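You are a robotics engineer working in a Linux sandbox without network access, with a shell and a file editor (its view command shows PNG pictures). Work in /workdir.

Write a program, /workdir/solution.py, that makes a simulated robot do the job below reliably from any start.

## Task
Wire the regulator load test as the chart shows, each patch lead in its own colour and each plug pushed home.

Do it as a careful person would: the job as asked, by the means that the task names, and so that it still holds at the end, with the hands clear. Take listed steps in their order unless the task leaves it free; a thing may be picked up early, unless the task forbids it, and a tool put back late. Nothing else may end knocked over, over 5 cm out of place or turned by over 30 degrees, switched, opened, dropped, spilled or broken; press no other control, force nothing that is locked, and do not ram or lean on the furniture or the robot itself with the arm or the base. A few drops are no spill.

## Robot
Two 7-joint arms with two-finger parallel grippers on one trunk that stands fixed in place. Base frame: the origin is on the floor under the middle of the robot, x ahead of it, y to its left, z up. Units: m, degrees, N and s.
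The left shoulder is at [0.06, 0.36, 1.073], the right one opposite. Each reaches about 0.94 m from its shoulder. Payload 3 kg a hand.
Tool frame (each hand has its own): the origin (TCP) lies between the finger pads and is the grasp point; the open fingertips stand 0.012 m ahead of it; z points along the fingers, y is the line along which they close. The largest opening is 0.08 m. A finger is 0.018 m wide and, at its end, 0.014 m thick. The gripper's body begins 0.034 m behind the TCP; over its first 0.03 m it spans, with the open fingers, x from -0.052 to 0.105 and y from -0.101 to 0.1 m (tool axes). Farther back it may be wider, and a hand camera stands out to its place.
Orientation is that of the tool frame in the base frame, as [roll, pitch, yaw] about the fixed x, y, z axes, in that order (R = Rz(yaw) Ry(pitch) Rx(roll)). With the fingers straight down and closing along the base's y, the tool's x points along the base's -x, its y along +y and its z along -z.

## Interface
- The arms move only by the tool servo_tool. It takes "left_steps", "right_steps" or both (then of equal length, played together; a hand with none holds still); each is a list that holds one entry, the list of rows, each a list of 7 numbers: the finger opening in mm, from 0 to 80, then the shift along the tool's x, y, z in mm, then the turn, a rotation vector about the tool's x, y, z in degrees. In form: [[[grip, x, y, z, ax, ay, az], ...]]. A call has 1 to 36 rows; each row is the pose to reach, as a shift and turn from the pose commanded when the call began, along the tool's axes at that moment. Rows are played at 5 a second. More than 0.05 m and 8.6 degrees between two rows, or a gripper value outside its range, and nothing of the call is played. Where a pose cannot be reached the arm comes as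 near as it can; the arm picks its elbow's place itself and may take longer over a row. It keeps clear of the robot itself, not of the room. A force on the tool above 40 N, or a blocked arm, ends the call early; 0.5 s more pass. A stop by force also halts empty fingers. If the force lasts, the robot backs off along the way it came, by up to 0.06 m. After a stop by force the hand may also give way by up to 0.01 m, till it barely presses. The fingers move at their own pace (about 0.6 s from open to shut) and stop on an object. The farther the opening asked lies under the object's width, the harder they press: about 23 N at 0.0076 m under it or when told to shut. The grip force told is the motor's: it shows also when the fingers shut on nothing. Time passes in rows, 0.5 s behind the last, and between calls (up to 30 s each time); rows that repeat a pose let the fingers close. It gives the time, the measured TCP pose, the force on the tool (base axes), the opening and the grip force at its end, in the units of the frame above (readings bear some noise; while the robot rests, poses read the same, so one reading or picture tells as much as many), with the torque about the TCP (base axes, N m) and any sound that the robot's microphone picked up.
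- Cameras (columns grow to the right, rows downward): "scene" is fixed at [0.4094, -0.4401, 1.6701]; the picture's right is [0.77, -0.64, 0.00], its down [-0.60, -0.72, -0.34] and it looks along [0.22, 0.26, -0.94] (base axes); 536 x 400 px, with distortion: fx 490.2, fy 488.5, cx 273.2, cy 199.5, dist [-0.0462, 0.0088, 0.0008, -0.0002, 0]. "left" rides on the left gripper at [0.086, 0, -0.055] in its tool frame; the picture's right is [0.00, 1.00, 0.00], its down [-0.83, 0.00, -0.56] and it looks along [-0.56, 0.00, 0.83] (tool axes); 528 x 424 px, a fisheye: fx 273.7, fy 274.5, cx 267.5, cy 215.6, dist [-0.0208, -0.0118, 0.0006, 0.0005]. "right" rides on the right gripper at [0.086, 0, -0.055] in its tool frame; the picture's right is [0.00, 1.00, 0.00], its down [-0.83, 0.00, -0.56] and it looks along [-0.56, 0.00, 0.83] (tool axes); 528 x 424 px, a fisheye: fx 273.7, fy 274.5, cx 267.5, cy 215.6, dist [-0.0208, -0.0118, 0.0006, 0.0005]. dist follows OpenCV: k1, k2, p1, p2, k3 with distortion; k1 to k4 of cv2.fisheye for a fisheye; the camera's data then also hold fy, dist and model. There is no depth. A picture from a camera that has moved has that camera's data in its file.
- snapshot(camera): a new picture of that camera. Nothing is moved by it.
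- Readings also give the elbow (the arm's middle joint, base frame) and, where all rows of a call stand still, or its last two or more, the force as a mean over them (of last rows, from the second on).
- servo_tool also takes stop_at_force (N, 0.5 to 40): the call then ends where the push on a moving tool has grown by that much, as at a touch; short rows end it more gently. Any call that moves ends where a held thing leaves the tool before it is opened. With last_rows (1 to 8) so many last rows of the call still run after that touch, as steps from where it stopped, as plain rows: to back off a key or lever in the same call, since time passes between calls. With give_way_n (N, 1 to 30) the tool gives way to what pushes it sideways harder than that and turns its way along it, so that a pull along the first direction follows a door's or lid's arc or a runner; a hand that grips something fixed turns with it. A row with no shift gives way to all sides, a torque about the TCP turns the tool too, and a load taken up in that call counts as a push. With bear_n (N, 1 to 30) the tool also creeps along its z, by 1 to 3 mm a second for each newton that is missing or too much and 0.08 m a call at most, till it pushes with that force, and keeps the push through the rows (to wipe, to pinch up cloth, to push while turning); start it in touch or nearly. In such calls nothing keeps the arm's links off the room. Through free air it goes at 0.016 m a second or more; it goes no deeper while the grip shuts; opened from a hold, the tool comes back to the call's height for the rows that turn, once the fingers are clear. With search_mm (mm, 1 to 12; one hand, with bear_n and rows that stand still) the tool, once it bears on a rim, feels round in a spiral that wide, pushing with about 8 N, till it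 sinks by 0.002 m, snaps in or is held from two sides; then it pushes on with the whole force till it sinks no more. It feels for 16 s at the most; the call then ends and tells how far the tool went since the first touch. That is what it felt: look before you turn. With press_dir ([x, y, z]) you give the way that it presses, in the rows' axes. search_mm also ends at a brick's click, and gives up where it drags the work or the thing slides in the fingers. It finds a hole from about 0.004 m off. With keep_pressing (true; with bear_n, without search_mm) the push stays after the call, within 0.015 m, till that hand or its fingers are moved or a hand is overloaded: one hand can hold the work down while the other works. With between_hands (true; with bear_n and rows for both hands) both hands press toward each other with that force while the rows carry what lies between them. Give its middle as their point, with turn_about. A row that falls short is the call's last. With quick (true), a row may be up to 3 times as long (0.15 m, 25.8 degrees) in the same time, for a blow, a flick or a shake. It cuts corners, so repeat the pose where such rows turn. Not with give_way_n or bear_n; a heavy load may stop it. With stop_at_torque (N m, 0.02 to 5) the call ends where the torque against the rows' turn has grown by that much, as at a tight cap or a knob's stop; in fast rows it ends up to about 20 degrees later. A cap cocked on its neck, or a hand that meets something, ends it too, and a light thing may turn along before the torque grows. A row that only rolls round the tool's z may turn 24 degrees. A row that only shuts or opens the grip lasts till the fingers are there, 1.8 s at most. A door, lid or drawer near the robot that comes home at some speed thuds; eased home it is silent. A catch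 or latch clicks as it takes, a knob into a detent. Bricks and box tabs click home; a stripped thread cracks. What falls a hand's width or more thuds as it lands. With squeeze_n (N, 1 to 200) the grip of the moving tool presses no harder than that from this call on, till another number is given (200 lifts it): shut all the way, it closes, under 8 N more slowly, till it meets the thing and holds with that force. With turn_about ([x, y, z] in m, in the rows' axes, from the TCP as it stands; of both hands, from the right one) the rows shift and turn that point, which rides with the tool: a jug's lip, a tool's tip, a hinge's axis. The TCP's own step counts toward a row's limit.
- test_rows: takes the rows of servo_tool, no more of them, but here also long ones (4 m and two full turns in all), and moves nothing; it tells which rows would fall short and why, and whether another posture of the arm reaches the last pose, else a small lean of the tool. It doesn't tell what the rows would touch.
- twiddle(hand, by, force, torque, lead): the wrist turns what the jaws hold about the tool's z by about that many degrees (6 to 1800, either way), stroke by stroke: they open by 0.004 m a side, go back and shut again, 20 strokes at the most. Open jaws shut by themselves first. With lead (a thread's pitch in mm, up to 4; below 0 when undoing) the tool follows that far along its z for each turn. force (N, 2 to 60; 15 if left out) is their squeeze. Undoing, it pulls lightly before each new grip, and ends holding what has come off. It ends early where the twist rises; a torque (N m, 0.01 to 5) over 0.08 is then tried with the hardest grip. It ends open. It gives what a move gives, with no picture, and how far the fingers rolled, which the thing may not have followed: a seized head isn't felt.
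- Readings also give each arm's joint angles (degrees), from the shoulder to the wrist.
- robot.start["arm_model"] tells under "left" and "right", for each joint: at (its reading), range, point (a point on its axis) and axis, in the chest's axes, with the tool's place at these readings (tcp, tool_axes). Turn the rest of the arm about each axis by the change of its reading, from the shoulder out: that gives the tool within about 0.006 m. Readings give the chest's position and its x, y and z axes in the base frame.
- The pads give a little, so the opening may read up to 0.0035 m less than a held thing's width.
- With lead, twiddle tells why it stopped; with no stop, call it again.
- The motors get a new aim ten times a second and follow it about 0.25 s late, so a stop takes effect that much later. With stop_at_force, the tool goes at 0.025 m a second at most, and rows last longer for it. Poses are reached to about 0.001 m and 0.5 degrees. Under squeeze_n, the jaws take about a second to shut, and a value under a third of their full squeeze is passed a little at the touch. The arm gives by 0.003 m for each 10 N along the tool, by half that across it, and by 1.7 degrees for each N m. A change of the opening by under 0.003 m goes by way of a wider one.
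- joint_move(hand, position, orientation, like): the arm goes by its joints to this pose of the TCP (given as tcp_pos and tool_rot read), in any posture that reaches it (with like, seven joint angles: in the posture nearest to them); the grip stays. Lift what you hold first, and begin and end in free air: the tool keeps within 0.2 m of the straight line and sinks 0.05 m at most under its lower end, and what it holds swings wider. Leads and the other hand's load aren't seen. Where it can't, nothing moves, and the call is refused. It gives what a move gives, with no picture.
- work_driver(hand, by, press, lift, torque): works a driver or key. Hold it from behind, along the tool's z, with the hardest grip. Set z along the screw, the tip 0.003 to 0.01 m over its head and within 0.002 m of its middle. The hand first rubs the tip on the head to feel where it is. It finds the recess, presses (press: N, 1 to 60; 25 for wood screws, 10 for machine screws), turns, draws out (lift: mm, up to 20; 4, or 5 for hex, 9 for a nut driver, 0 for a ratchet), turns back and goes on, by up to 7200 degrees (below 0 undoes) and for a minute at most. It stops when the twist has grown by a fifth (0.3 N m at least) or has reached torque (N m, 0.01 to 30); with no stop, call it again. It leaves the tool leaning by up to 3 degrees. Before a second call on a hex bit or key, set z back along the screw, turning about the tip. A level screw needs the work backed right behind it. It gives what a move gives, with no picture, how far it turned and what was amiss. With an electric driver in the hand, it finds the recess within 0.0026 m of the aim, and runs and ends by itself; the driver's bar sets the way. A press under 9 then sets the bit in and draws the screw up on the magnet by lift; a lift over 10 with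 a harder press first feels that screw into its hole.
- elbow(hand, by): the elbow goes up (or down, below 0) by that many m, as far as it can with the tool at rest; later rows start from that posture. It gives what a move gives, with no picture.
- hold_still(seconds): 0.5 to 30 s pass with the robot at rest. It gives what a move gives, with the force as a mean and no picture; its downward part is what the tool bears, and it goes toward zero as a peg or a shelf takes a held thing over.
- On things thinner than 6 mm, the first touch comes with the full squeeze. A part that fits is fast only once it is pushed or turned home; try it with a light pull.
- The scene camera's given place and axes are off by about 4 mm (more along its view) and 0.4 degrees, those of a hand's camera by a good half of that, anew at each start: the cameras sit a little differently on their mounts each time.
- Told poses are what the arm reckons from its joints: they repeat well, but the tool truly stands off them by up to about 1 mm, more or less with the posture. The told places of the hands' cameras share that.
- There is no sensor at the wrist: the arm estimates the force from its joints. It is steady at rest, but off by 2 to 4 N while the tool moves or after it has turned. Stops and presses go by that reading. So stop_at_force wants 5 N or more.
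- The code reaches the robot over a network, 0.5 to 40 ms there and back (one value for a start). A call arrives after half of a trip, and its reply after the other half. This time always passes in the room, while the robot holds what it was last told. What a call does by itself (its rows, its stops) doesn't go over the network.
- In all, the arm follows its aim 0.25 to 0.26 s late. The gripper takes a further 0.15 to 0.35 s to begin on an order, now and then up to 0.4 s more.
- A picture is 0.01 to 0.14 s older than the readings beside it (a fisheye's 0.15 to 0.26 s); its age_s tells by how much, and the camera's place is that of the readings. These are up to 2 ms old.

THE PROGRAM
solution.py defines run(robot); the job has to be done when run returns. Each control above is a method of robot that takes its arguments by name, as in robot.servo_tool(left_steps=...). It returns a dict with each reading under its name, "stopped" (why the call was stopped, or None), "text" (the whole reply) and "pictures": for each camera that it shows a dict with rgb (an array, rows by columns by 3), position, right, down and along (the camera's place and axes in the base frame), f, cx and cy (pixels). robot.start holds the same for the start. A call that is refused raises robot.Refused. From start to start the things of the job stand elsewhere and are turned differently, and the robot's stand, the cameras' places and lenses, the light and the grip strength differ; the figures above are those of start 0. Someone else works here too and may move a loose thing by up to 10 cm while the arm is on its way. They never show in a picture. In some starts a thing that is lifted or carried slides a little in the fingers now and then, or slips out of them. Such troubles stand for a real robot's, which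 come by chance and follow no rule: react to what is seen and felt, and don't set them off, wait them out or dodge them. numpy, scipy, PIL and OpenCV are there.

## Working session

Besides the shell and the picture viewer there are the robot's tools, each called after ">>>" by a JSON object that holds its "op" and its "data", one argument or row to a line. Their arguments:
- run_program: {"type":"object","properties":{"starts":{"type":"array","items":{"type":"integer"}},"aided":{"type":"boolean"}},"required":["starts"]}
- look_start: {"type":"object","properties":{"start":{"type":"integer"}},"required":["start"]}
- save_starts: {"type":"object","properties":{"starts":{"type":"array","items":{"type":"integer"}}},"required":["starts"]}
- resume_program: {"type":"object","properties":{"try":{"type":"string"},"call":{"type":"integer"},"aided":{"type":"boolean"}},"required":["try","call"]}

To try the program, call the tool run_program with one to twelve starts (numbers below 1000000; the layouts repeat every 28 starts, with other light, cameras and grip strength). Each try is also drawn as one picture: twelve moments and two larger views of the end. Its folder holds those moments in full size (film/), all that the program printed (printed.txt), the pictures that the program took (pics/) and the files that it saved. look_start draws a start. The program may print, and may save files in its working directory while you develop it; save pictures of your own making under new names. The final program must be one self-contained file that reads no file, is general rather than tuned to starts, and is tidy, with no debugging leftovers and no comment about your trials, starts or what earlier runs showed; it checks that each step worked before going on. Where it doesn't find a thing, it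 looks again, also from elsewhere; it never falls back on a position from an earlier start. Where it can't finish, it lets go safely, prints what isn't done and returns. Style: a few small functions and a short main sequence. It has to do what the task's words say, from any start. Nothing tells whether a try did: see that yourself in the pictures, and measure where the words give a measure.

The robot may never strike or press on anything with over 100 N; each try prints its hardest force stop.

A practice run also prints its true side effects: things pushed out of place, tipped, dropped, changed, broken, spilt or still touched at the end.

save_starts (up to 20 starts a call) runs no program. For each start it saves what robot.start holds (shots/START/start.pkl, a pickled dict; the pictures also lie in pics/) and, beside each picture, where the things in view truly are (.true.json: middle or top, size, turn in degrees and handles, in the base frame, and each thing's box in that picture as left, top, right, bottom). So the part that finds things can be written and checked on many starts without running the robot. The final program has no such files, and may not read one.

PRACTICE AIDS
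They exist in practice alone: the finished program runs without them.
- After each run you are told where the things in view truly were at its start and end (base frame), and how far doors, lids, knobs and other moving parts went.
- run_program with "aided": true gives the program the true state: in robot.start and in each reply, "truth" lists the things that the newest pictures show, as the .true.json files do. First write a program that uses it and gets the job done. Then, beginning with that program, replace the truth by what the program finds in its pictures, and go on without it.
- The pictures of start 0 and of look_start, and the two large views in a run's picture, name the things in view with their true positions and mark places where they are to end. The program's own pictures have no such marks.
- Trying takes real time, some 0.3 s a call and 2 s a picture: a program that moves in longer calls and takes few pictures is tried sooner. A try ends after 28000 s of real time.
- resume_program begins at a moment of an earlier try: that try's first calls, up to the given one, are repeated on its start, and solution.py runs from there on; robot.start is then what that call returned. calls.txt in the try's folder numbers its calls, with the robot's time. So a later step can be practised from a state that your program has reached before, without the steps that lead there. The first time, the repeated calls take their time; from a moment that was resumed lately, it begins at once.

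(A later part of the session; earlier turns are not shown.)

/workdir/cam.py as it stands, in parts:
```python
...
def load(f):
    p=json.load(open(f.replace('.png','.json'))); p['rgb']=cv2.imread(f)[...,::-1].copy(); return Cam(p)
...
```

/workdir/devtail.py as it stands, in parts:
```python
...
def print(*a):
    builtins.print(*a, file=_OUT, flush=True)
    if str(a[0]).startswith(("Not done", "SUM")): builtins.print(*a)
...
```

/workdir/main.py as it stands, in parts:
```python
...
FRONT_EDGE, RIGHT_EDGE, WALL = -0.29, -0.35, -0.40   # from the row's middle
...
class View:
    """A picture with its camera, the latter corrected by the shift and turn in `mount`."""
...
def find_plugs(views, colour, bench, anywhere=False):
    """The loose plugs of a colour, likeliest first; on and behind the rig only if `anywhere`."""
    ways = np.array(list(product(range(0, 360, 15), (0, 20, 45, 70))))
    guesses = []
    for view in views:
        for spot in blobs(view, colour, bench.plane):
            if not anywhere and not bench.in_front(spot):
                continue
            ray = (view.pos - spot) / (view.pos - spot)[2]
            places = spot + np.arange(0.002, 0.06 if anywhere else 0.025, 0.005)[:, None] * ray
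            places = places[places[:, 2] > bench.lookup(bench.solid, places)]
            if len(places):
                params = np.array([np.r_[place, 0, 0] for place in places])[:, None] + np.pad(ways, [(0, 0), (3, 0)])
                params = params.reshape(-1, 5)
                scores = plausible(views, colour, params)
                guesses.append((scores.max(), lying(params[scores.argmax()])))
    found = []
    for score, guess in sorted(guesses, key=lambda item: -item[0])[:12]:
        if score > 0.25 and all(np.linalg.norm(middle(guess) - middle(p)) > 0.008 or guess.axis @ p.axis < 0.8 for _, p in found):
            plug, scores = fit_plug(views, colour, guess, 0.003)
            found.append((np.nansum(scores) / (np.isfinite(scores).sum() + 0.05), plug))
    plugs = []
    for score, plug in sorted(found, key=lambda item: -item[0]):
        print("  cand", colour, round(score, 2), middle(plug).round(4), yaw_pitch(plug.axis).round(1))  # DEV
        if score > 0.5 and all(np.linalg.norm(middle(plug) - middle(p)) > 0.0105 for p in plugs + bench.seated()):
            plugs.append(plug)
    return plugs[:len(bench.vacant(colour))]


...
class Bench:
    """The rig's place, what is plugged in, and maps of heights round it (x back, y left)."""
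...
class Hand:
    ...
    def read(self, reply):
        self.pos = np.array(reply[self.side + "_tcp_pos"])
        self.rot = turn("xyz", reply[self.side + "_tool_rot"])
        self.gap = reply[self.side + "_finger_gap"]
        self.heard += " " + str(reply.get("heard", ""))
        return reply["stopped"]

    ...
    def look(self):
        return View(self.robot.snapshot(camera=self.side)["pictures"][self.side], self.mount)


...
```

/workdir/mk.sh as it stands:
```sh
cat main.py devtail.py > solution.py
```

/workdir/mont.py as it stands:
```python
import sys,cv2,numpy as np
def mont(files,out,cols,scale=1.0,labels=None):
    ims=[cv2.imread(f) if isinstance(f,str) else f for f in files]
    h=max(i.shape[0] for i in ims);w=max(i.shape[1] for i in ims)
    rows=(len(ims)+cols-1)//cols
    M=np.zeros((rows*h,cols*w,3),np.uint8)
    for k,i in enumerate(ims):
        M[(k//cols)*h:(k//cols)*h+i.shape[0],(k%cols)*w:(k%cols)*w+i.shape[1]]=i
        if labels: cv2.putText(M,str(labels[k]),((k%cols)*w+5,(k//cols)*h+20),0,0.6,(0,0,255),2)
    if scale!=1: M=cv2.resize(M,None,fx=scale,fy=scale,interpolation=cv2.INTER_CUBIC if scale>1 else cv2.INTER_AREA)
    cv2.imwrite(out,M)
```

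```bash
cd /workdir && sed -n 305,515p main.py
```

```text
    return in_tool(best * [1, 1, 1, 0])


# ---------------------------------------------------------------- the bench

class Bench:
    """The rig's place, what is plugged in, and maps of heights round it (x back, y left)."""

    CORNER = np.array([-0.40, -0.52])

    def __init__(self, x, y, yaw):
        self.origin, self.yaw, self.rot = np.array([x, y, 0.0]), yaw, turn("z", yaw)
        self.plugged = set()
        cells = lattice(np.arange(self.CORNER[0], 0.3, CELL), np.arange(self.CORNER[1], 0.6, CELL), TABLE + 0.004)
        self.plane = self.world(cells[:, :, 0])
        self.x, self.y = cells[:, :, 0, 0], cells[:, :, 0, 1]
        self.solid = np.full(self.x.shape, TABLE)
        for front, back, half, top in ((-0.033, 0.083, 0.25, TABLE + 0.008), (-0.02, 0.07, 0.236, PANEL)):
            self.solid[(self.x > front) & (self.x < back) & (np.abs(self.y) < half)] = top
        self.clutter = {colour: np.zeros(self.x.shape) for colour in CHART}

    def world(self, points):
        return np.asarray(points) @ self.rot.T + self.origin

    def local(self, points):
        return (points - self.origin) @ self.rot

    def socket(self, name):
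        return self.world([0, SOCKETS[name], PANEL])

    def vacant(self, colour):
        return [name for name in CHART[colour] if name not in self.plugged]

    def seated(self):
        return [Plug(self.socket(name) - PIN * UP, -UP) for name in self.plugged]

    def in_front(self, point):
        x, y, _ = self.local(point)
        return x > FRONT_EDGE - 0.01 and y > RIGHT_EDGE - 0.01 and (x < -0.025 or abs(y) > 0.28 and x < 0.05)

    def lookup(self, heights, points):
        cell = np.rint((self.local(points)[..., :2] - self.CORNER) / CELL).astype(int)
        cell = np.clip(cell, 0, np.array(heights.shape) - 1)
        return heights[cell[..., 0], cell[..., 1]]

    def obstacles(self):
        """Heights that the hand has to stay over: rig, seated plugs, chart and wall, with margins."""
        heights = np.where(self.solid > TABLE, self.solid + 0.003, 0)
        heights[(np.abs(self.x - 0.042) < 0.015) & (np.abs(self.y + 0.05) < 0.047)] = PANEL + 0.02
        for name in self.plugged:
            heights[np.hypot(self.x, self.y - SOCKETS[name]) < 0.01] = PANEL + 0.05
        heights = np.where(self.x > 0.08, PANEL + 2 * (self.x - 0.08), heights)
        heights[self.y < WALL + 0.01] = 2
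        return cv2.dilate(heights, disc(0.008))

    def note_clutter(self, views):
        """Maps the plugs and leads on the table, as far as the views show it."""
        for colour, heights in self.clutter.items():
            least = np.fmin.reduce([patches(view, colour, self.plane) for view in views])
            mask = ((least > 0.5) & (self.solid == TABLE)).astype(np.uint8)
            thick = cv2.morphologyEx(mask, cv2.MORPH_OPEN, disc(0.009))
            seen = np.isfinite(least)
            heights[seen] = (mask * (TABLE + 0.004) + thick * 0.008)[seen]

    def clutter_round(self, colour, plug):
        """The clutter without that plug and the start of its lead."""
        offset = (self.plane - plug.tip)[..., :2]
        back = np.clip(-offset @ unit(plug.axis[:2]), 0, LENGTH)[..., None]
        away = np.linalg.norm(offset + back * unit(plug.axis[:2]), axis=-1)
        return np.max([heights * (away > (0.011 if name in (colour, "black") else 0))
                       for name, heights in self.clutter.items()], 0)


def rig_pattern(yaw, cell):
    """The red, yellow, green and blue of the rig's top, seen from above."""
    points = lattice(np.arange(-34, 35) * cell, np.arange(-85, 86) * cell, 0.0)[:, :, 0] @ turn("z", yaw)
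    x, y = points[..., 0], points[..., 1]
    rings = sum(np.hypot(x, y - SOCKETS[name]) < 0.008 for name in RED_SOCKETS)
    boxes = [(np.abs(x - 0.025) < 0.045) & (np.abs(y - mid) < half)
             for mid, half in ((0.19, 0.045), (-0.05, 0.08), (0.09, 0.045))]
    pattern = np.dstack([10 * rings] + boxes).astype(np.float32)
    return pattern - pattern.mean((0, 1))


def spot_rig(views, cell=0.003):
    """The bench, to a few mm, from the colours of the instruments."""
    plane = lattice(np.arange(0.4, 1.05, cell), np.arange(-0.8, 0.4, cell), PANEL)[:, :, 0]
    seen = sum(np.nan_to_num(view.sample(np.dstack([view.colour[name] for name in ("red", "yellow", "green", "blue")]), plane))
               for view in views)
    matches = {yaw: cv2.matchTemplate(seen, rig_pattern(yaw, cell), cv2.TM_CCORR) for yaw in range(-12, 13)}
    yaw = max(matches, key=lambda key: matches[key].max())
    row, col = np.unravel_index(matches[yaw].argmax(), matches[yaw].shape)
    return Bench(*plane[row + 34, col + 85, :2], yaw)


def spot_ring(view, near):
    """The pixel at the middle of the red socket near that point, or None."""
    steps = np.arange(-100, 101) * 0.00025
    plane = lattice(steps, steps, 0.0)[:, :, 0]
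    radius = np.linalg.norm(plane[56:-56, 56:-56], axis=-1)
    ring = cv2.GaussianBlur(((radius > 0.0033) & (radius < 0.0082)).astype(np.float32), (0, 0), 2)
    red = view.sample(view.colour["red"], near + plane)
    if np.isnan(red).any() or red.max() < 0.3:
        return None
    match = cv2.matchTemplate(red, ring - ring.mean(), cv2.TM_CCORR)
    row, col = np.unravel_index(match.argmax(), match.shape)
    if np.corrcoef(red[row:row + 89, col:col + 89].ravel(), ring.ravel())[0, 1] > 0.85:
        return np.array(view.project(near + plane[row + 44, col + 44]))
    return None


def calibrate(views, rough):
    """The bench and the camera's mount that fit the red sockets in all views, or None."""
    marks = [(view, SOCKETS[name], spot_ring(view, rough.socket(name))) for view in views for name in RED_SOCKETS]
    marks = [mark for mark in marks if mark[2] is not None]
    if len(marks) < 10:
        return None

    def misfit(p):
        for view in views:
            view.remount(p[4:] / 1000)
        origin, left = np.r_[rough.origin[:2], PANEL] + p[:3] / 1000, turn("z", rough.yaw + p[3] / 5)[:, 1]
        errors = [view.project(origin + y * left) - pixel for view, y, pixel in marks]
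        return np.r_[np.ravel(errors) / 0.6, p[2] / 0.4, p[4:7] / 1.5, p[7:] / 4]

    fit = least_squares(lambda p: misfit(p - 100), np.full(10, 100.0), loss="soft_l1", diff_step=1e-3)
    p = fit.x - 100
    print("calib", len(marks), p.round(2), np.sqrt(np.mean(fit.fun ** 2)).round(2), rough.origin[:2] + p[:2] / 1000)  # DEV
    return Bench(*(rough.origin[:2] + p[:2] / 1000), rough.yaw + p[3] / 5), p[4:] / 1000


# ---------------------------------------------------------------- the hand

class Hand:
    """One arm: its latest readings, straight moves and its camera."""

    def __init__(self, robot, side):
        self.robot, self.side, self.grip, self.mount, self.heard = robot, side, 80, np.zeros(6), ""
        self.read(robot.start)

    def read(self, reply):
        self.pos = np.array(reply[self.side + "_tcp_pos"])
        self.rot = turn("xyz", reply[self.side + "_tool_rot"])
        self.gap = reply[self.side + "_finger_gap"]
        self.heard += " " + str(reply.get("heard", ""))
        return reply["stopped"]

    def row(self, pos, rot):
        """The shift (mm) and turn (degrees) from here to a pose."""
        return np.r_[(pos - self.pos) @ self.rot * 1000, Rotation.from_matrix(self.rot.T @ rot).as_rotvec(degrees=True)]

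    def steps(self, rows):
        return {self.side + "_steps": [[[float(self.grip), *map(float, row)] for row in rows]]}

    def play(self, rows, **options):
        return self.read(self.robot.servo_tool(**self.steps(rows), **options))

    def move(self, pos, rot=None, grip=None, step=40, **options):
        """Goes straight to a pose by `step` mm a row; tells why it stopped early, if it did."""
        self.grip = self.grip if grip is None else grip
        row = self.row(pos, self.rot if rot is None else rot)
        count = min(int(max(np.linalg.norm(row[:3]) / step, np.linalg.norm(row[3:]) / 8)) + 1, 36)
        return self.play([row * (k + 1) / count for k in range(count)], **options)

    def set_grip(self, grip):
        self.grip = grip
        self.play(np.zeros((2, 6)))

    def press(self, force, search):
        """Bears down, feeling round for a hole."""
        self.play(np.zeros((2, 6)), bear_n=force, search_mm=search, press_dir=(-UP @ self.rot).tolist())

    def reaches(self, *poses):
        reply = self.robot.test_rows(**self.steps([self.row(*pose) for pose in poses]))
        return "fall short" not in reply["text"]

    def raise_elbow(self):
        self.read(self.robot.elbow(hand=self.side, by=0.1))

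    def rise(self, height):
        if self.pos[2] < height - 0.005:
            self.move(np.r_[self.pos[:2], height], step=25)

    def holds(self):
        return 0.009 < self.gap < 0.0135

    def look(self):
        return View(self.robot.snapshot(camera=self.side)["pictures"][self.side], self.mount)


def look_from(hand, bench, x, y, z, yaw=0, tilt=15):
    """A view with the open hand at this pose of the bench's frame, or nearer if that is too far."""
    pos, rot = bench.world([x, y, z]), attitude(bench.yaw + yaw, tilt)
    while not in_reach(pos, rot):
        pos[:2] += 0.01 * unit((SHOULDER - pos)[:2])
    hand.move(pos, rot, grip=80)
    return hand.look()


def survey(robot, hand):
    """Finds the rig and calibrates the hand's camera on it; gives the bench and views of the table."""
    views = [View(picture) for picture in robot.start["pictures"].values()]
    for y in (-0.2, -0.4, 0.0):
        rough = spot_rig(views)
        views = [look_from(hand, rough, *pose) for pose in (
            (-0.14, -0.2, 0.95), (-0.14, 0, 0.95), (-0.14, 0.2, 0.95), (-0.05, 0.13, 0.89, 0, -35),
            (-0.06, 0.06, 0.89, -35, 0), (-0.06, -0.1, 0.89, 35, 0), (-0.05, -0.1, 0.89, 0, -35))]
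        fit = calibrate(views, rough)
        if fit:
            bench, hand.mount = fit
            return bench, views[:3]
```

View /workdir/start0/pics/000_scene.png

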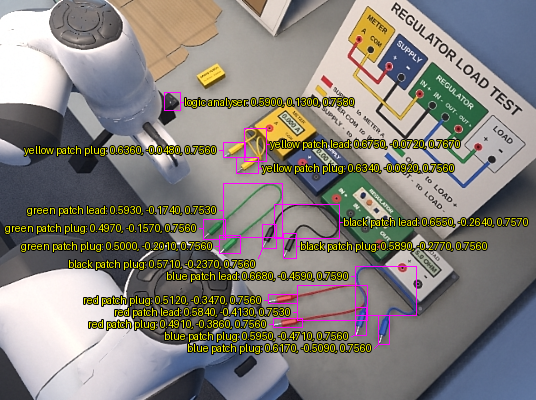

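```bash
cd /workdir && python3 - <<'E'
s=open('main.py').read()
s=s.replace("return x > FRONT_EDGE - 0.01 and y > RIGHT_EDGE - 0.01 and (x","return x > FRONT_EDGE - 0.01 and RIGHT_EDGE - 0.01 < y < 0.36 and (x")
s=s.replace("if score > 0.5 and all(","if score > 0.66 and all(")
open('main.py','w').write(s)
E
sh mk.sh
```

```text
(no output)
```

>>> {"op": "run_program", "data": {
  "starts": [0],
  "aided": true
}}

```text
start 0: the program ran to its end; ended at 340 s after 346 calls; force stops 0; side effects: none; picture: runs/008_start0/film.png
truly, at the start (base frame, m): yellow patch lead middle [0.675, -0.072, 0.767]; yellow patch plug middle [0.636, -0.048, 0.756], turned -93.0 degrees; yellow patch plug middle [0.634, -0.092, 0.756], turned -92.0 degrees; green patch lead middle [0.593, -0.174, 0.753]; green patch plug middle [0.497, -0.157, 0.756], turned -86.0 degrees; green patch plug middle [0.5, -0.201, 0.756], turned -86.0 degrees; black patch lead middle [0.655, -0.264, 0.757]; black patch plug middle [0.571, -0.237, 0.756], turned -65.0 degrees; black patch plug middle [0.589, -0.277, 0.756], turned -65.0 degrees; red patch lead middle [0.584, -0.413, 0.753]; red patch plug middle [0.512, -0.347, 0.756], turned -119.0 degrees; red patch plug middle [0.491, -0.386, 0.756], turned -119.0 degrees; blue patch lead middle [0.668, -0.459, 0.759]; blue patch plug middle [0.595, -0.471, 0.756], turned -60.0 degrees; blue patch plug middle [0.617, -0.509, 0.756], turned -60.0 degrees; logic analyser middle [0.59, 0.13, 0.758], turned 7.0 degrees
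truly, at the end (base frame, m): yellow patch lead middle [0.6, -0.048, 0.769]; yellow patch plug middle [0.552, -0.029, 0.756], turned -88.0 degrees; yellow patch plug middle [0.566, -0.063, 0.756], turned -81.0 degrees; green patch lead middle [0.597, -0.181, 0.753]; green patch plug middle [0.497, -0.156, 0.756], turned -93.0 degrees; green patch plug middle [0.507, -0.209, 0.756], turned -90.0 degrees; black patch lead middle [0.622, -0.304, 0.753]; black patch plug middle [0.569, -0.238, 0.756], turned -99.0 degrees; black patch plug middle [0.555, -0.28, 0.756], turned -91.0 degrees; red patch lead middle [0.592, -0.381, 0.754]; red patch plug middle [0.507, -0.352, 0.756], turned -90.0 degrees; red patch plug middle [0.491, -0.387, 0.756], turned -98.0 degrees; blue patch lead middle [0.64, -0.51, 0.76]; blue patch plug middle [0.587, -0.476, 0.756], turned -103.0 degrees; blue patch plug middle [0.558, -0.507, 0.756], turned -94.0 degrees; wiring chart middle [0.921, -0.253, 0.883], turned -90.0 degrees
truly, parts that move: brown kit box left front ear turns from 90 (shut) to 0 (open) degrees: -0 at the start, -0 to -0 on the way, -0 at the end
Not done: the black lead isn't plugged into SUPPLY -.
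Not done: the black lead isn't plugged into IN -.
Not done: the green lead isn't plugged into OUT +.
Not done: the green lead isn't plugged into LOAD +.
Not done: the blue lead isn't plugged into OUT -.
Not done: the blue lead isn't plugged into LOAD -.
Not done: the red lead isn't plugged into METER A.
Not done: the red lead isn't plugged into SUPPLY +.
Not done: the yellow lead isn't plugged into METER COM.
Not done: the yellow lead isn't plugged into IN +.
SUM cpu 58 calls 346 pics 97
```

```bash
cd /workdir; ls runs/008_start0 | head; sed -n 1,110p runs/008_start0/log.txt | cut -c1-220
```

```text
calls.txt
film
film.png
log.pkl
log.txt
pics
printed.txt
solution.py
    #1 t4 servo [0.3951, -0.3609, 1.0669] [180.0, 0.0, -180.0] F [-0.5, 0.5, 0.6] gap 0.0801 q [-1, -39, 1, 155, 1, 64, -1]    
    #2 t6 servo [0.5723, -0.4833, 0.9501] [179.9, -15.2, -179.2] F [0.6, 1.1, 0.3] gap 0.0801 q [-6, 13, -6, 118, -2, 64, -12]    
    #3 snap 0
    #4 t8 servo [0.5685, -0.2828, 0.9496] [-179.8, -14.9, -178.8] F [-0.7, 0.0, -0.6] gap 0.0801 q [5, 11, 3, 121, 1, 63, 6]    
    #5 snap 1
    #6 t9 servo [0.566, -0.0841, 0.9502] [179.9, -15.0, -179.0] F [-0.5, -1.2, 0.4] gap 0.0801 q [17, 20, 11, 108, 3, 66, 25]    
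    #7 snap 2
    #8 t12 servo [0.6557, -0.1514, 0.8898] [179.8, 35.1, -178.9] F [-0.8, -0.3, 0.9] gap 0.0801 q [46, 28, -33, 126, -48, -5, 69]    
    #9 snap 3
    #10 t14 servo [0.6485, -0.2222, 0.8901] [-179.8, 0.0, 145.7] F [-2.3, 0.2, 0.4] gap 0.0801 q [10, 23, 3, 115, -2, 42, 49]    
    #11 snap 4
    #12 t16 servo [0.6507, -0.3822, 0.8905] [-180.0, 0.1, -143.7] F [0.0, 0.4, 0.3] gap 0.0801 q [-13, 22, 11, 118, -6, 40, -34]    
    #13 snap 5
    #14 t18 servo [0.6611, -0.3818, 0.8895] [-179.9, 35.1, -179.1] F [-1.0, -0.2, 1.2] gap 0.0801 q [-12, 22, 11, 137, 10, -14, -14]    
    #15 snap 6
calib 19 [ 5.52 -0.33 -0.48 -2.87 -0.2   0.53  0.72  7.39 -0.83 -6.35] 1.47 [ 0.71451832 -0.28133099]
  cand black 0.77 [ 0.5934 -0.2774  0.7558] [23.5 -1.9]
  cand black 0.74 [ 0.5745 -0.2374  0.7555] [24.1 -0.8]
  cand black 0.66 [ 0.6852 -0.4976  0.7604] [99.3  4. ]
  cand black 0.62 [ 0.6742 -0.4291  0.7768] [-138.7   40.6]
  cand black 0.61 [ 0.689  -0.5002  0.7562] [82.4  1.4]
  cand black 0.5 [ 0.583  -0.233   0.7553] [-145.9    1.5]
  cand green 0.78 [ 0.5004 -0.1578  0.7576] [4.7 1.3]
  cand green 0.78 [ 0.5003 -0.1578  0.7576] [4.7 1.5]
  cand green 0.75 [ 0.5029 -0.2012  0.758 ] [5.1 1.9]
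  cand green 0.58 [ 0.51   -0.1583  0.7569] [177.8  -8.5]
  cand green 0.56 [ 0.5131 -0.2017  0.7571] [179.6  -8.3]
  cand blue 0.7 [ 0.6215 -0.5078  0.7547] [29.1  0.3]
  cand blue 0.69 [ 0.5995 -0.4694  0.755 ] [29.6  1.9]
  cand blue 0.51 [ 0.6068 -0.4643  0.755 ] [-138.8    0. ]
  cand blue 0.5 [ 0.6265 -0.5034  0.7569] [-145.9   -8.5]
  cand blue 0.47 [ 0.6014 -0.4682  0.7552] [-1.44e+02  1.00e-01]
  cand blue 0.47 [ 0.6266 -0.5041  0.7557] [-148.8   -2.9]
  cand blue 0.46 [ 0.6228 -0.5061  0.7562] [-145.9    3. ]
  cand blue 0.44 [ 0.6017 -0.4686  0.7559] [-151.5   -3.7]
  cand red 0.83 [ 0.5164 -0.3486  0.7558] [-30.6   1.4]
  cand red 0.83 [ 0.5163 -0.3486  0.7558] [-30.8   1.1]
  cand red 0.82 [ 0.4947 -0.3868  0.7556] [-29.4   1.7]
  cand red 0.82 [ 0.4947 -0.3868  0.7555] [-29.4   1.8]
  cand red 0.55 [ 0.5187 -0.351   0.7563] [145.1  -1.4]
  cand red 0.54 [ 0.5187 -0.3511  0.7562] [145.2  -1.5]
  cand red 0.52 [ 0.502  -0.3911  0.7562] [156.5  -0.5]
  cand yellow 0.84 [ 0.6379 -0.05    0.7591] [-2.5 -5.6]
  cand yellow 0.84 [ 0.6379 -0.0499  0.7591] [-2.3 -5.8]
  cand yellow 0.84 [ 0.6379 -0.0499  0.7591] [-2.3 -6. ]
  cand yellow 0.72 [ 0.6384 -0.0935  0.7552] [-3.3  0.2]
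  cand yellow 0.72 [ 0.6384 -0.0934  0.7551] [-3.2  0. ]
  cand yellow 0.54 [ 0.6546 -0.0944  0.7558] [173.2  -2. ]
    #16 t30 servo [0.5844, -0.3185, 0.93] [-180.0, -15.2, -179.5] F [0.4, -0.3, 0.4] gap 0.0801 q [12, 15, -8, 119, 4, 62, 1]    
    #17 snap 7
    #18 t32 servo [0.5842, -0.197, 0.9296] [-180.0, -15.2, -179.6] F [-0.1, 0.2, 0.7] gap 0.0801 q [19, 18, -3, 114, 6, 63, 12]    
    #19 snap 8
  cand black 0.82 [ 0.5874 -0.2764  0.7592] [24.5 -2. ]
  cand black 0.81 [ 0.5685 -0.2374  0.761 ] [24.1 -2.3]
  cand black 0.8 [ 0.5904 -0.2751  0.7589] [23.9 -4. ]
  cand black 0.64 [ 0.6738 -0.4885  0.7675] [89.8  3.9]
  cand black 0.63 [ 0.6752 -0.499   0.765 ] [102.5  22.6]
  cand black 0.61 [ 0.5794 -0.2315  0.7612] [-145.2    3.3]
  cand black 0.52 [ 0.4169 -0.1582  0.7589] [-121.1   13.9]
  cand black 0.52 [ 0.6809 -0.4375  0.7571] [-92.9  10.7]
  cand black 0.49 [ 0.6803 -0.4355  0.7556] [-84.6   2.6]
  cand black 0.44 [ 0.4159 -0.1384  0.7588] [-78.   12.8]
black ranked [(np.float64(2.0), 0), (np.float64(2.0), 1)]
  grasp 2.0 [ 0.5874 -0.2764  0.7655] 20 92
    #21 t36 servo [0.6131, -0.3294, 0.851] [180.0, 0.4, -155.7] F [0.3, -0.7, 1.0] gap 0.05 q [7, 21, -4, 127, 3, 32, -23]    
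    #22 snap 9
    #23 t37 servo [0.5874, -0.2775, 0.8254] [-179.7, -0.1, -155.3] F [0.4, -1.1, -0.4] gap 0.05 q [12, 22, -3, 130, 2, 28, -17]    
    #24 t39 servo [0.5866, -0.2761, 0.7904] [-180.0, 0.2, -155.3] F [1.2, 0.8, -0.3] gap 0.05 q [11, 27, -2, 130, 2, 23, -17]    
    #25 snap 10
  close black [0.89 0.73] [ 0.5923 -0.2764  0.7568] [24.7 -0.9]
  TRUE far black err [-3.4 -0.2  3.3] pitch -2.0 true 0 yaw 24.5 true 25
  TRUE close black err [2.3 0.1 0. ] pitch 0.0 true 0 yaw 24.7 true 25
  grasp 2.0 [ 0.5931 -0.2761  0.7655] 20 90
    #27 t40 servo [0.5932, -0.2768, 0.7821] [179.9, 0.1, -155.3] F [0.7, 1.3, 0.8] gap 0.0199 q [11, 29, -2, 128, 2, 23, -18]    
    #28 t42 servo [0.5933, -0.276, 0.7655] [179.7, -0.5, -155.3] F [0.3, -1.2, -0.3] gap 0.0199 q [11, 32, -2, 127, 3, 22, -18] {'stop_at_force': 8}   
    #29 t44 servo [0.5932, -0.2759, 0.7655] [-179.8, -0.3, -155.3] F [0.5, -1.1, -0.5] gap 0.0109 q [11, 31, -2, 127, 2, 22, -17]    
    #30 t45 servo [0.5929, -0.2765, 0.8294] [-179.9, -0.3, -155.3] F [-0.3, -2.3, 0.0] gap 0.0109 q [12, 22, -2, 129, 2, 29, -17]    
  lay [ 0.559 -0.28   0.767] [-180.   -0. -180.]
    #32 t46 servo [0.559, -0.2799, 0.8299] [179.9, -0.4, -179.4] F [-0.6, -1.1, 0.3] gap 0.0109 q [16, 18, -6, 136, 5, 26, 5]    
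    #33 t47 servo [0.5591, -0.2803, 0.781] [179.9, -0.4, -179.9] F [-0.5, -2.3, -0.3] gap 0.0109 q [15, 26, -5, 134, 7, 20, 4]    
    #34 t49 servo [0.5586, -0.281, 0.7663] [179.9, -0.4, -179.9] F [0.6, 0.7, 1.0] gap 0.0109 q [14, 28, -4, 134, 7, 18, 4] {'stop_at_force': 8}   
    #35 t50 servo [0.5586, -0.2808, 0.7663] [179.9, -0.4, -179.4] F [0.7, 0.5, 1.2] gap 0.022 q [14, 28, -4, 134, 7, 18, 3]    
    #36 t51 servo [0.5575, -0.2809, 0.8699] [179.9, -0.4, -179.4] F [-0.2, 0.2, -1.1] gap 0.022 q [16, 12, -7, 137, 3, 31, 6]    
== black IN - False
    #37 t53 servo [0.5845, -0.3396, 0.9303] [180.0, -14.4, -179.6] F [-0.3, 0.5, -1.1] gap 0.0798 q [11, 14, -10, 120, 3, 61, 0]    
    #38 snap 11
    #39 t54 servo [0.5843, -0.2204, 0.929] [-179.7, -15.1, -179.7] F [-0.2, 1.5, -0.5] gap 0.0798 q [18, 17, -4, 116, 5, 62, 11]    
    #40 snap 12
  cand black 0.87 [ 0.5573 -0.2798  0.7517] [-1.3 -0. ]
  cand black 0.86 [ 0.572  -0.2374  0.7519] [-10.7   0. ]
  cand black 0.86 [ 0.572  -0.2375  0.7521] [-10.6   0. ]
  cand black 0.68 [ 0.6854 -0.5003  0.757 ] [102.    7.6]
  cand black 0.68 [ 0.6808 -0.438   0.7634] [-113.5   23.5]
  cand black 0.68 [ 0.6809 -0.4382  0.7632] [-113.1   23. ]
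  cand black 0.66 [ 0.6838 -0.4355  0.7599] [-91.1  16.1]
  cand black 0.66 [ 0.6836 -0.4355  0.7602] [-91.7  17. ]
  cand black 0.52 [ 0.5813 -0.2412  0.756 ] [175.2  -4.7]
black ranked [(np.float64(0.0), 0), (np.float64(0.0), 1)]
  grasp 0.0 [ 0.5633 -0.28    0.7646] 22 40
    #42 t58 servo [0.5623, -0.3407, 0.8499] [179.4, -50.3, 179.1] F [0.2, 1.3, -1.5] gap 0.0497 q [7, 42, -7, 92, 6, 97, -1]    
    #43 snap 13
    #44 t59 servo [0.5634, -0.2798, 0.8243] [-179.7, -50.1, 178.4] F [0.6, 0.5, -0.6] gap 0.0497 q [10, 45, -4, 90, 8, 95, 4]    
    #45 t60 servo [0.5629, -0.2792, 0.7893] [-179.9, -50.1, 178.6] F [0.2, 0.9, -0.2] gap 0.0497 q [10, 49, -4, 90, 9, 92, 4]    
    #46 snap 14
  close black [0.61 0.96] [ 0.5581 -0.2804  0.7612] [ 0.1 20.7]
  TRUE far black err [ 1.3  1.2 -4.3] pitch -0.0 true 0 yaw -1.3 true -1
  TRUE close black err [2.2 0.6 4.5] pitch 20.7 true 0 yaw 0.1 true -1
  grasp 0.0 [ 0.5612 -0.2804  0.7698] 22 40
    #48 t62 servo [0.5631, -0.2799, 0.8553] [-179.9, -49.9, 178.5] F [1.9, -0.5, -1.5] gap 0.0497 q [10, 41, -4, 91, 8, 97, 4]    
    #49 t63 servo [0.5612, -0.3396, 0.8548] [179.8, -29.4, -179.5] F [0.9, 2.3, -0.8] gap 0.0497 q [11, 27, -9, 113, 5, 70, -2]    
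```

```bash
cd /workdir && cat lib0.py | head -60; python3 - <<'E'
s=open('main.py').read()
s=s.replace('''    def look(self):
        return View(''','''    def look(self):
        """A view, once the arm has come to rest."""
        self.read(self.robot.hold_still(seconds=0.6))
        return View(''')
open('main.py','w').write(s)
E
sh mk.sh; grep -n "==\|TRUE\|grasp \|held fit\|depth\|pushed" runs/008_start0/log.txt | cut -c1-150 | head -60
```

```text
import numpy as np, cv2, time
from scipy.spatial.transform import Rotation as Rot
DOWN=np.diag([-1.,1,-1])
def rot(ax,deg): return Rot.from_euler(ax,deg,degrees=True).as_matrix()
class Arm:
    def __init__(s,robot,side):
        s.robot,s.side=robot,side; s.read(robot.start); s.grip=80; s.cp,s.cR=s.p.copy(),s.R.copy()
    def read(s,r):
        s.last=r; s.p=np.array(r[s.side+'_tcp_pos']); s.R=rot('xyz',r[s.side+'_tool_rot']); s.gap=r[s.side+'_finger_gap']; s.F=np.array(r[s.side+'_contact_force']); s.q=r[s.side+'_joint angles']
    def go(s,p=None,R=None,grip=None,step=0.035,turn=7,hold=0,say=True,**kw):
        p=s.cp if p is None else np.array(p,float); R=s.cR if R is None else R
        if grip is not None: s.grip=grip
        d=s.cR.T@(p-s.cp); w=Rot.from_matrix(s.cR.T@R).as_rotvec(degrees=True)
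        n=int(max(1,np.ceil(np.linalg.norm(d)/step),np.ceil(np.linalg.norm(w)/turn))); n=min(n,36-hold)
        rows=[[float(s.grip),*map(float,d*1000*k/n),*map(float,w*k/n)] for k in list(range(1,n+1))+[n]*hold]
        r=s.robot.servo_tool(**{s.side+'_steps':[rows]},**kw); s.read(r)
        e=s.p-p; ew=Rot.from_matrix(s.R@R.T).as_rotvec(degrees=True)
        if r['stopped'] or 'bear_n' in kw: s.cp,s.cR=s.p.copy(),s.R.copy()
        else: s.cp,s.cR=p.copy(),R.copy()
        if say: print(s.side,'t',r['time_s'],'p',s.p,'err',(e*1000).round(1),ew.round(1),'F',s.F,'gap',s.gap,r[s.side+'_grasp_force'],'q',s.q,r['stopped'])
        return r
    def snap(s):
        return s.robot.snapshot(camera=s.side)['pictures'][s.side]
def truth(robot,cam,col,arm=None):
    r=robot.snapshot(camera=cam)
    out=[t for t in r['truth'] if t['name']==col+' patch plug']
    for t in out:
        s=''
        if arm is not None: s=(arm.R.T@(np.array(t['centre'])-arm.p)*1000).round(1)
        print('   ',{k:v for k,v in t.items() if k not in('box','size','name')},s)
    return out
64:  grasp 2.0 [ 0.5874 -0.2764  0.7655] 20 92
71:  TRUE far black err [-3.4 -0.2  3.3] pitch -2.0 true 0 yaw 24.5 true 25
72:  TRUE close black err [2.3 0.1 0. ] pitch 0.0 true 0 yaw 24.7 true 25
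73:  grasp 2.0 [ 0.5931 -0.2761  0.7655] 20 90
84:== black IN - False
99:  grasp 0.0 [ 0.5633 -0.28    0.7646] 22 40
106:  TRUE far black err [ 1.3  1.2 -4.3] pitch -0.0 true 0 yaw -1.3 true -1
107:  TRUE close black err [2.2 0.6 4.5] pitch 20.7 true 0 yaw 0.1 true -1
108:  grasp 0.0 [ 0.5612 -0.2804  0.7698] 22 40
116:  TRUE far black err [2.2 0.6 4.5] pitch 20.7 true 0 yaw 0.1 true -1
117:  TRUE close black err [2.9 0.  0. ] pitch 0.0 true 0 yaw -1.7 true -1
118:  grasp 0.0 [ 0.5649 -0.2812  0.7646] 22 40
126:  TRUE far black err [2.9 0.  0. ] pitch 0.0 true 0 yaw -1.7 true -1
127:  TRUE close black err [1.8 0.3 2.8] pitch 14.7 true 0 yaw -0.5 true -1
129:== black IN - False
144:  grasp 2.0 [ 0.5582 -0.2814  0.7655] 20 90
151:  TRUE far black err [ 2.2 -0.4 -1.4] pitch -0.0 true 0 yaw -1.2 true -1
152:  TRUE close black err [ 2.2 -0.   0. ] pitch 0.0 true 0 yaw -0.8 true -1
153:  grasp 2.0 [ 0.5582 -0.2811  0.7655] 20 90
164:== black IN - False
178:  grasp 0.0 [ 0.5647 -0.2792  0.7646] 22 40
185:  TRUE far black err [ 1.7  0.9 -5.4] pitch 0.0 true 0 yaw -1.0 true -1
186:  TRUE close black err [ 2.  -0.5  3.2] pitch -2.1 true 0 yaw -0.6 true -1
187:  grasp 2.0 [ 0.559  -0.2805  0.7655] 20 92
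195:  TRUE far black err [ 2.  -0.5  3.2] pitch -2.1 true 0 yaw -0.6 true -1
196:  TRUE close black err [ 1.7 -0.4  0. ] pitch 0.0 true 0 yaw -1.1 true -1
197:  grasp 0.0 [ 0.5647 -0.2806  0.7646] 22 40
205:  TRUE far black err [ 1.7 -0.4  0. ] pitch 0.0 true 0 yaw -1.1 true -1
206:  TRUE close black err [2.  0.1 3.9] pitch 18.8 true 0 yaw -0.4 true -1
208:== black IN - False
218:  grasp 0.0 [ 0.5068 -0.1563  0.7646] 22 40
225:  TRUE far green err [ 1.8  0.2 -0.9] pitch -0.5 true 0 yaw 3.7 true 4
227:== green OUT + False
237:  grasp 0.0 [ 0.506  -0.1575  0.7645] 22 40
244:  TRUE far green err [ 0.8 -0.9 -0.1] pitch -1.6 true 0 yaw 3.0 true 4
246:== green OUT + False
258:  grasp 2.0 [ 0.5046 -0.2038  0.7655] 20 90
265:  TRUE far green err [ 2.6 -2.8 -2.4] pitch 0.0 true 0 yaw 2.5 true 4
266:  TRUE close green err [ 0.7 -0.3  0. ] pitch 0.0 true 0 yaw 3.7 true 4
267:  grasp 2.0 [ 0.5027 -0.2012  0.7655] 20 90
278:== green LOAD + False
290:  grasp 0.0 [ 0.516  -0.2087  0.7646] 22 40
297:  TRUE far green err [ 1.   0.3 -1. ] pitch -0.0 true 0 yaw 0.2 true 0
299:== green LOAD + False
313:  grasp 2.0 [ 0.6189 -0.5074  0.767 ] 20 91
320:  TRUE far blue err [0.1 0.6 6.1] pitch -1.3 true 0 yaw 29.2 true 30
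321:  TRUE close blue err [2.1 0.6 2.3] pitch -2.4 true 0 yaw 29.3 true 30
322:  grasp 2.0 [ 0.6209 -0.5075  0.7655] 20 92
333:== blue LOAD - False
344:  grasp 0.0 [ 0.5659 -0.509   0.7646] 22 40
351:  TRUE far blue err [ 0.8  0.  -1. ] pitch -0.0 true 0 yaw -0.3 true 0
353:== blue LOAD - False
365:  grasp 2.0 [ 0.5601 -0.5098  0.7655] 20 90
372:  TRUE far blue err [ 1.1 -0.8 -0.9] pitch -0.1 true 0 yaw -0.4 true 0
373:  TRUE close blue err [1.5 0.1 0. ] pitch 0.0 true 0 yaw -0.3 true 0
374:  grasp 2.0 [ 0.5605 -0.5089  0.7655] 20 90
385:== blue LOAD - False
397:  grasp 0.0 [ 0.5669 -0.5085  0.7646] 22 40
404:  TRUE far blue err [ 0.9 -1.  -1. ] pitch 0.0 true 0 yaw -4.1 true -4
406:== blue LOAD - False
```

```bash
cd /workdir && grep -n "close " runs/008_start0/log.txt | grep -v TRUE | cut -c1-150 | head -30; sed -n 216,226p runs/008_start0/log.txt | cut -c1-150; ls runs/008_start0/pics | head -30 | tr '\n' ' '; head -5 runs/008_start0/calls.txt
```

```text
70:  close black [0.89 0.73] [ 0.5923 -0.2764  0.7568] [24.7 -0.9]
105:  close black [0.61 0.96] [ 0.5581 -0.2804  0.7612] [ 0.1 20.7]
115:  close black [0.89 0.71] [ 0.5593 -0.281   0.755 ] [-1.7 -0.2]
125:  close black [0.55 0.97] [ 0.5577 -0.2807  0.7593] [-0.5 14.7]
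150:  close black [0.87 0.68] [ 0.5583 -0.2811  0.7559] [-0.8 -1.2]
184:  close black [0.39 0.93] [ 0.559  -0.2805  0.7591] [-0.6 -2.1]
194:  close black [0.86 0.69] [ 0.5599 -0.2805  0.7547] [-1.1  0.1]
204:  close black [0.61 0.97] [ 0.5589 -0.2799  0.7605] [-0.4 18.8]
224:  close green [0.25 0.95] [ 0.5009 -0.1572  0.7558] [4.4 4. ]
243:  close green [0.18 0.94] [ 0.5005 -0.1565  0.7563] [4.4 4.2]
264:  close green [0.93 0.8 ] [ 0.5051 -0.201   0.7534] [ 3.7 -0. ]
296:  close green [0.25 0.96] [ 0.5106 -0.2081  0.7561] [ 0.6 -0.6]
319:  close blue [1.   0.99] [ 0.6209 -0.5075  0.7582] [29.3 -2.4]
350:  close blue [0.25 1.  ] [ 0.5604 -0.5084  0.7574] [0.  6.4]
371:  close blue [0.97 1.  ] [ 0.5603 -0.5089  0.7562] [-0.3 -0.8]
403:  close blue [0.25 0.96] [ 0.5615 -0.5074  0.7585] [-2.9  4.7]
423:  close red [0.23 0.92] [ 0.5154 -0.3482  0.7559] [-28.8   0.6]
444:  close red [0.3  0.91] [ 0.5152 -0.348   0.755 ] [-28.3  -0. ]
464:  close red [0.99 0.95] [ 0.5163 -0.3488  0.7553] [-29.5  -0.9]
495:  close red [0.24 0.98] [ 0.5111 -0.3513  0.7572] [ 0.5 -3.6]
516:  close yellow [0.98 0.94] [ 0.6409 -0.0478  0.7543] [-3.4 -0.7]
546:  close yellow [0.25 0.94] [ 0.5593 -0.0528  0.7562] [9.1 6.1]
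566:  close yellow [0.86 0.94] [ 0.5607 -0.0528  0.7554] [ 6.8 -2. ]
597:  close yellow [0.24 0.93] [ 0.5559 -0.0282  0.7566] [2.9 5.2]
  cand green 0.6 [ 0.5134 -0.1992  0.755 ] [-1.667e+02  1.000e-01]
green ranked [(np.float64(0.0), 0), (np.float64(0.0), 1)]
  grasp 0.0 [ 0.5068 -0.1563  0.7646] 22 40
    #113 t121 servo [0.5109, -0.2162, 0.8497] [180.0, -50.4, -175.9] F [1.4, -0.6, -0.8] gap 0.0497 q [16, 36, -2, 101, 9, 92, 6]    
    #114 snap 33
    #115 t122 servo [0.5066, -0.1567, 0.824] [-179.7, -50.4, -176.6] F [1.4, -0.8, -2.8] gap 0.0497 q [20, 41, -1, 98, 12, 91, 10]    
    #116 t123 servo [0.5068, -0.156, 0.7897] [179.5, -50.7, -176.1] F [0.5, 0.5, -1.3] gap 0.0497 q [20, 45, 0, 96, 13, 88, 9]    
    #117 snap 34
  close green [0.25 0.95] [ 0.5009 -0.1572  0.7558] [4.4 4. ]
  TRUE far green err [ 1.8  0.2 -0.9] pitch -0.5 true 0 yaw 3.7 true 4
    #118 t125 servo [0.5066, -0.1559, 0.87] [179.6, -50.5, -176.2] F [2.3, -0.1, -2.5] gap 0.0497 q [20, 36, 0, 98, 12, 95, 11]    
000_left.json 000_left.png 000_right.json 000_right.png 000_scene.json 000_scene.png 004_right.json 004_right.png 006_right.json 006_right.png 008_right.json 008_right.png 011_right.json 011_right.png 013_right.json 013_right.png 015_right.json 015_right.png 018_right.json 018_right.png 021_right.json 021_right.png 023_right.json 023_right.png 027_right.json 027_right.png 030_right.json 030_right.png 046_right.json 046_right.png 1 3.5 s servo_tool
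2 6.0 s servo_tool
3 6.0 s snapshot
4 7.5 s servo_tool
5 7.6 s snapshot
```

```bash
cd /workdir && cat > rl.py <<'E'
"""Loads a run's log and pictures."""
import glob, pickle, json, cv2, numpy as np, os
import main as M
from mont import mont
def pic(f):
    p=json.load(open(f.replace('.png','.json'))); p={k:(np.array(v) if isinstance(v,list) else v) for k,v in p.items()}; p['rgb']=cv2.imread(f)[...,::-1].copy(); return p
class Run:
    def __init__(s,prefix):
        s.d=sorted(glob.glob('runs/%03d*'%int(prefix)))[-1]
        s.meta,s.log=pickle.load(open(s.d+'/log.pkl','rb'))
        s.files=sorted([f for f in glob.glob(s.d+'/pics/*.png') if not os.path.basename(f).startswith('000')],key=lambda f:int(os.path.basename(f).split('_')[0]))
        s.files=s.files[-len(s.log):]
    def pic(s,k):
        p=dict(s.log[k]['pic']); p['rgb']=cv2.imread(s.files[k])[...,::-1].copy(); return p
    def view(s,k): return M.View(s.pic(k),s.meta['mount'])
    def img(s,k): return cv2.imread(s.files[k])
    def bench(s): return M.Bench(*s.meta['bench'])
if __name__=='__main__':
    import sys
    r=Run(sys.argv[1]); ks=[]
    for a in sys.argv[2].split(','):
        if '-' in a[1:]: x,y=a.split('-'); ks+=list(range(int(x),min(int(y)+1,len(r.log))))
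        else: ks.append(int(a))
    cols=int(sys.argv[3]) if len(sys.argv)>3 else 3; sc=float(sys.argv[4]) if len(sys.argv)>4 else 0.85
    mont([r.img(k) if 'scene' in r.files[k] else r.img(k)[::-1,::-1].copy() for k in ks],'v/a.png',cols,sc,ks); print(r.d,len(r.log),len(r.files))
E
python3 rl.py 8 13,14,33,34 2 1.2
```

```text
runs/008_start0 97 97
```

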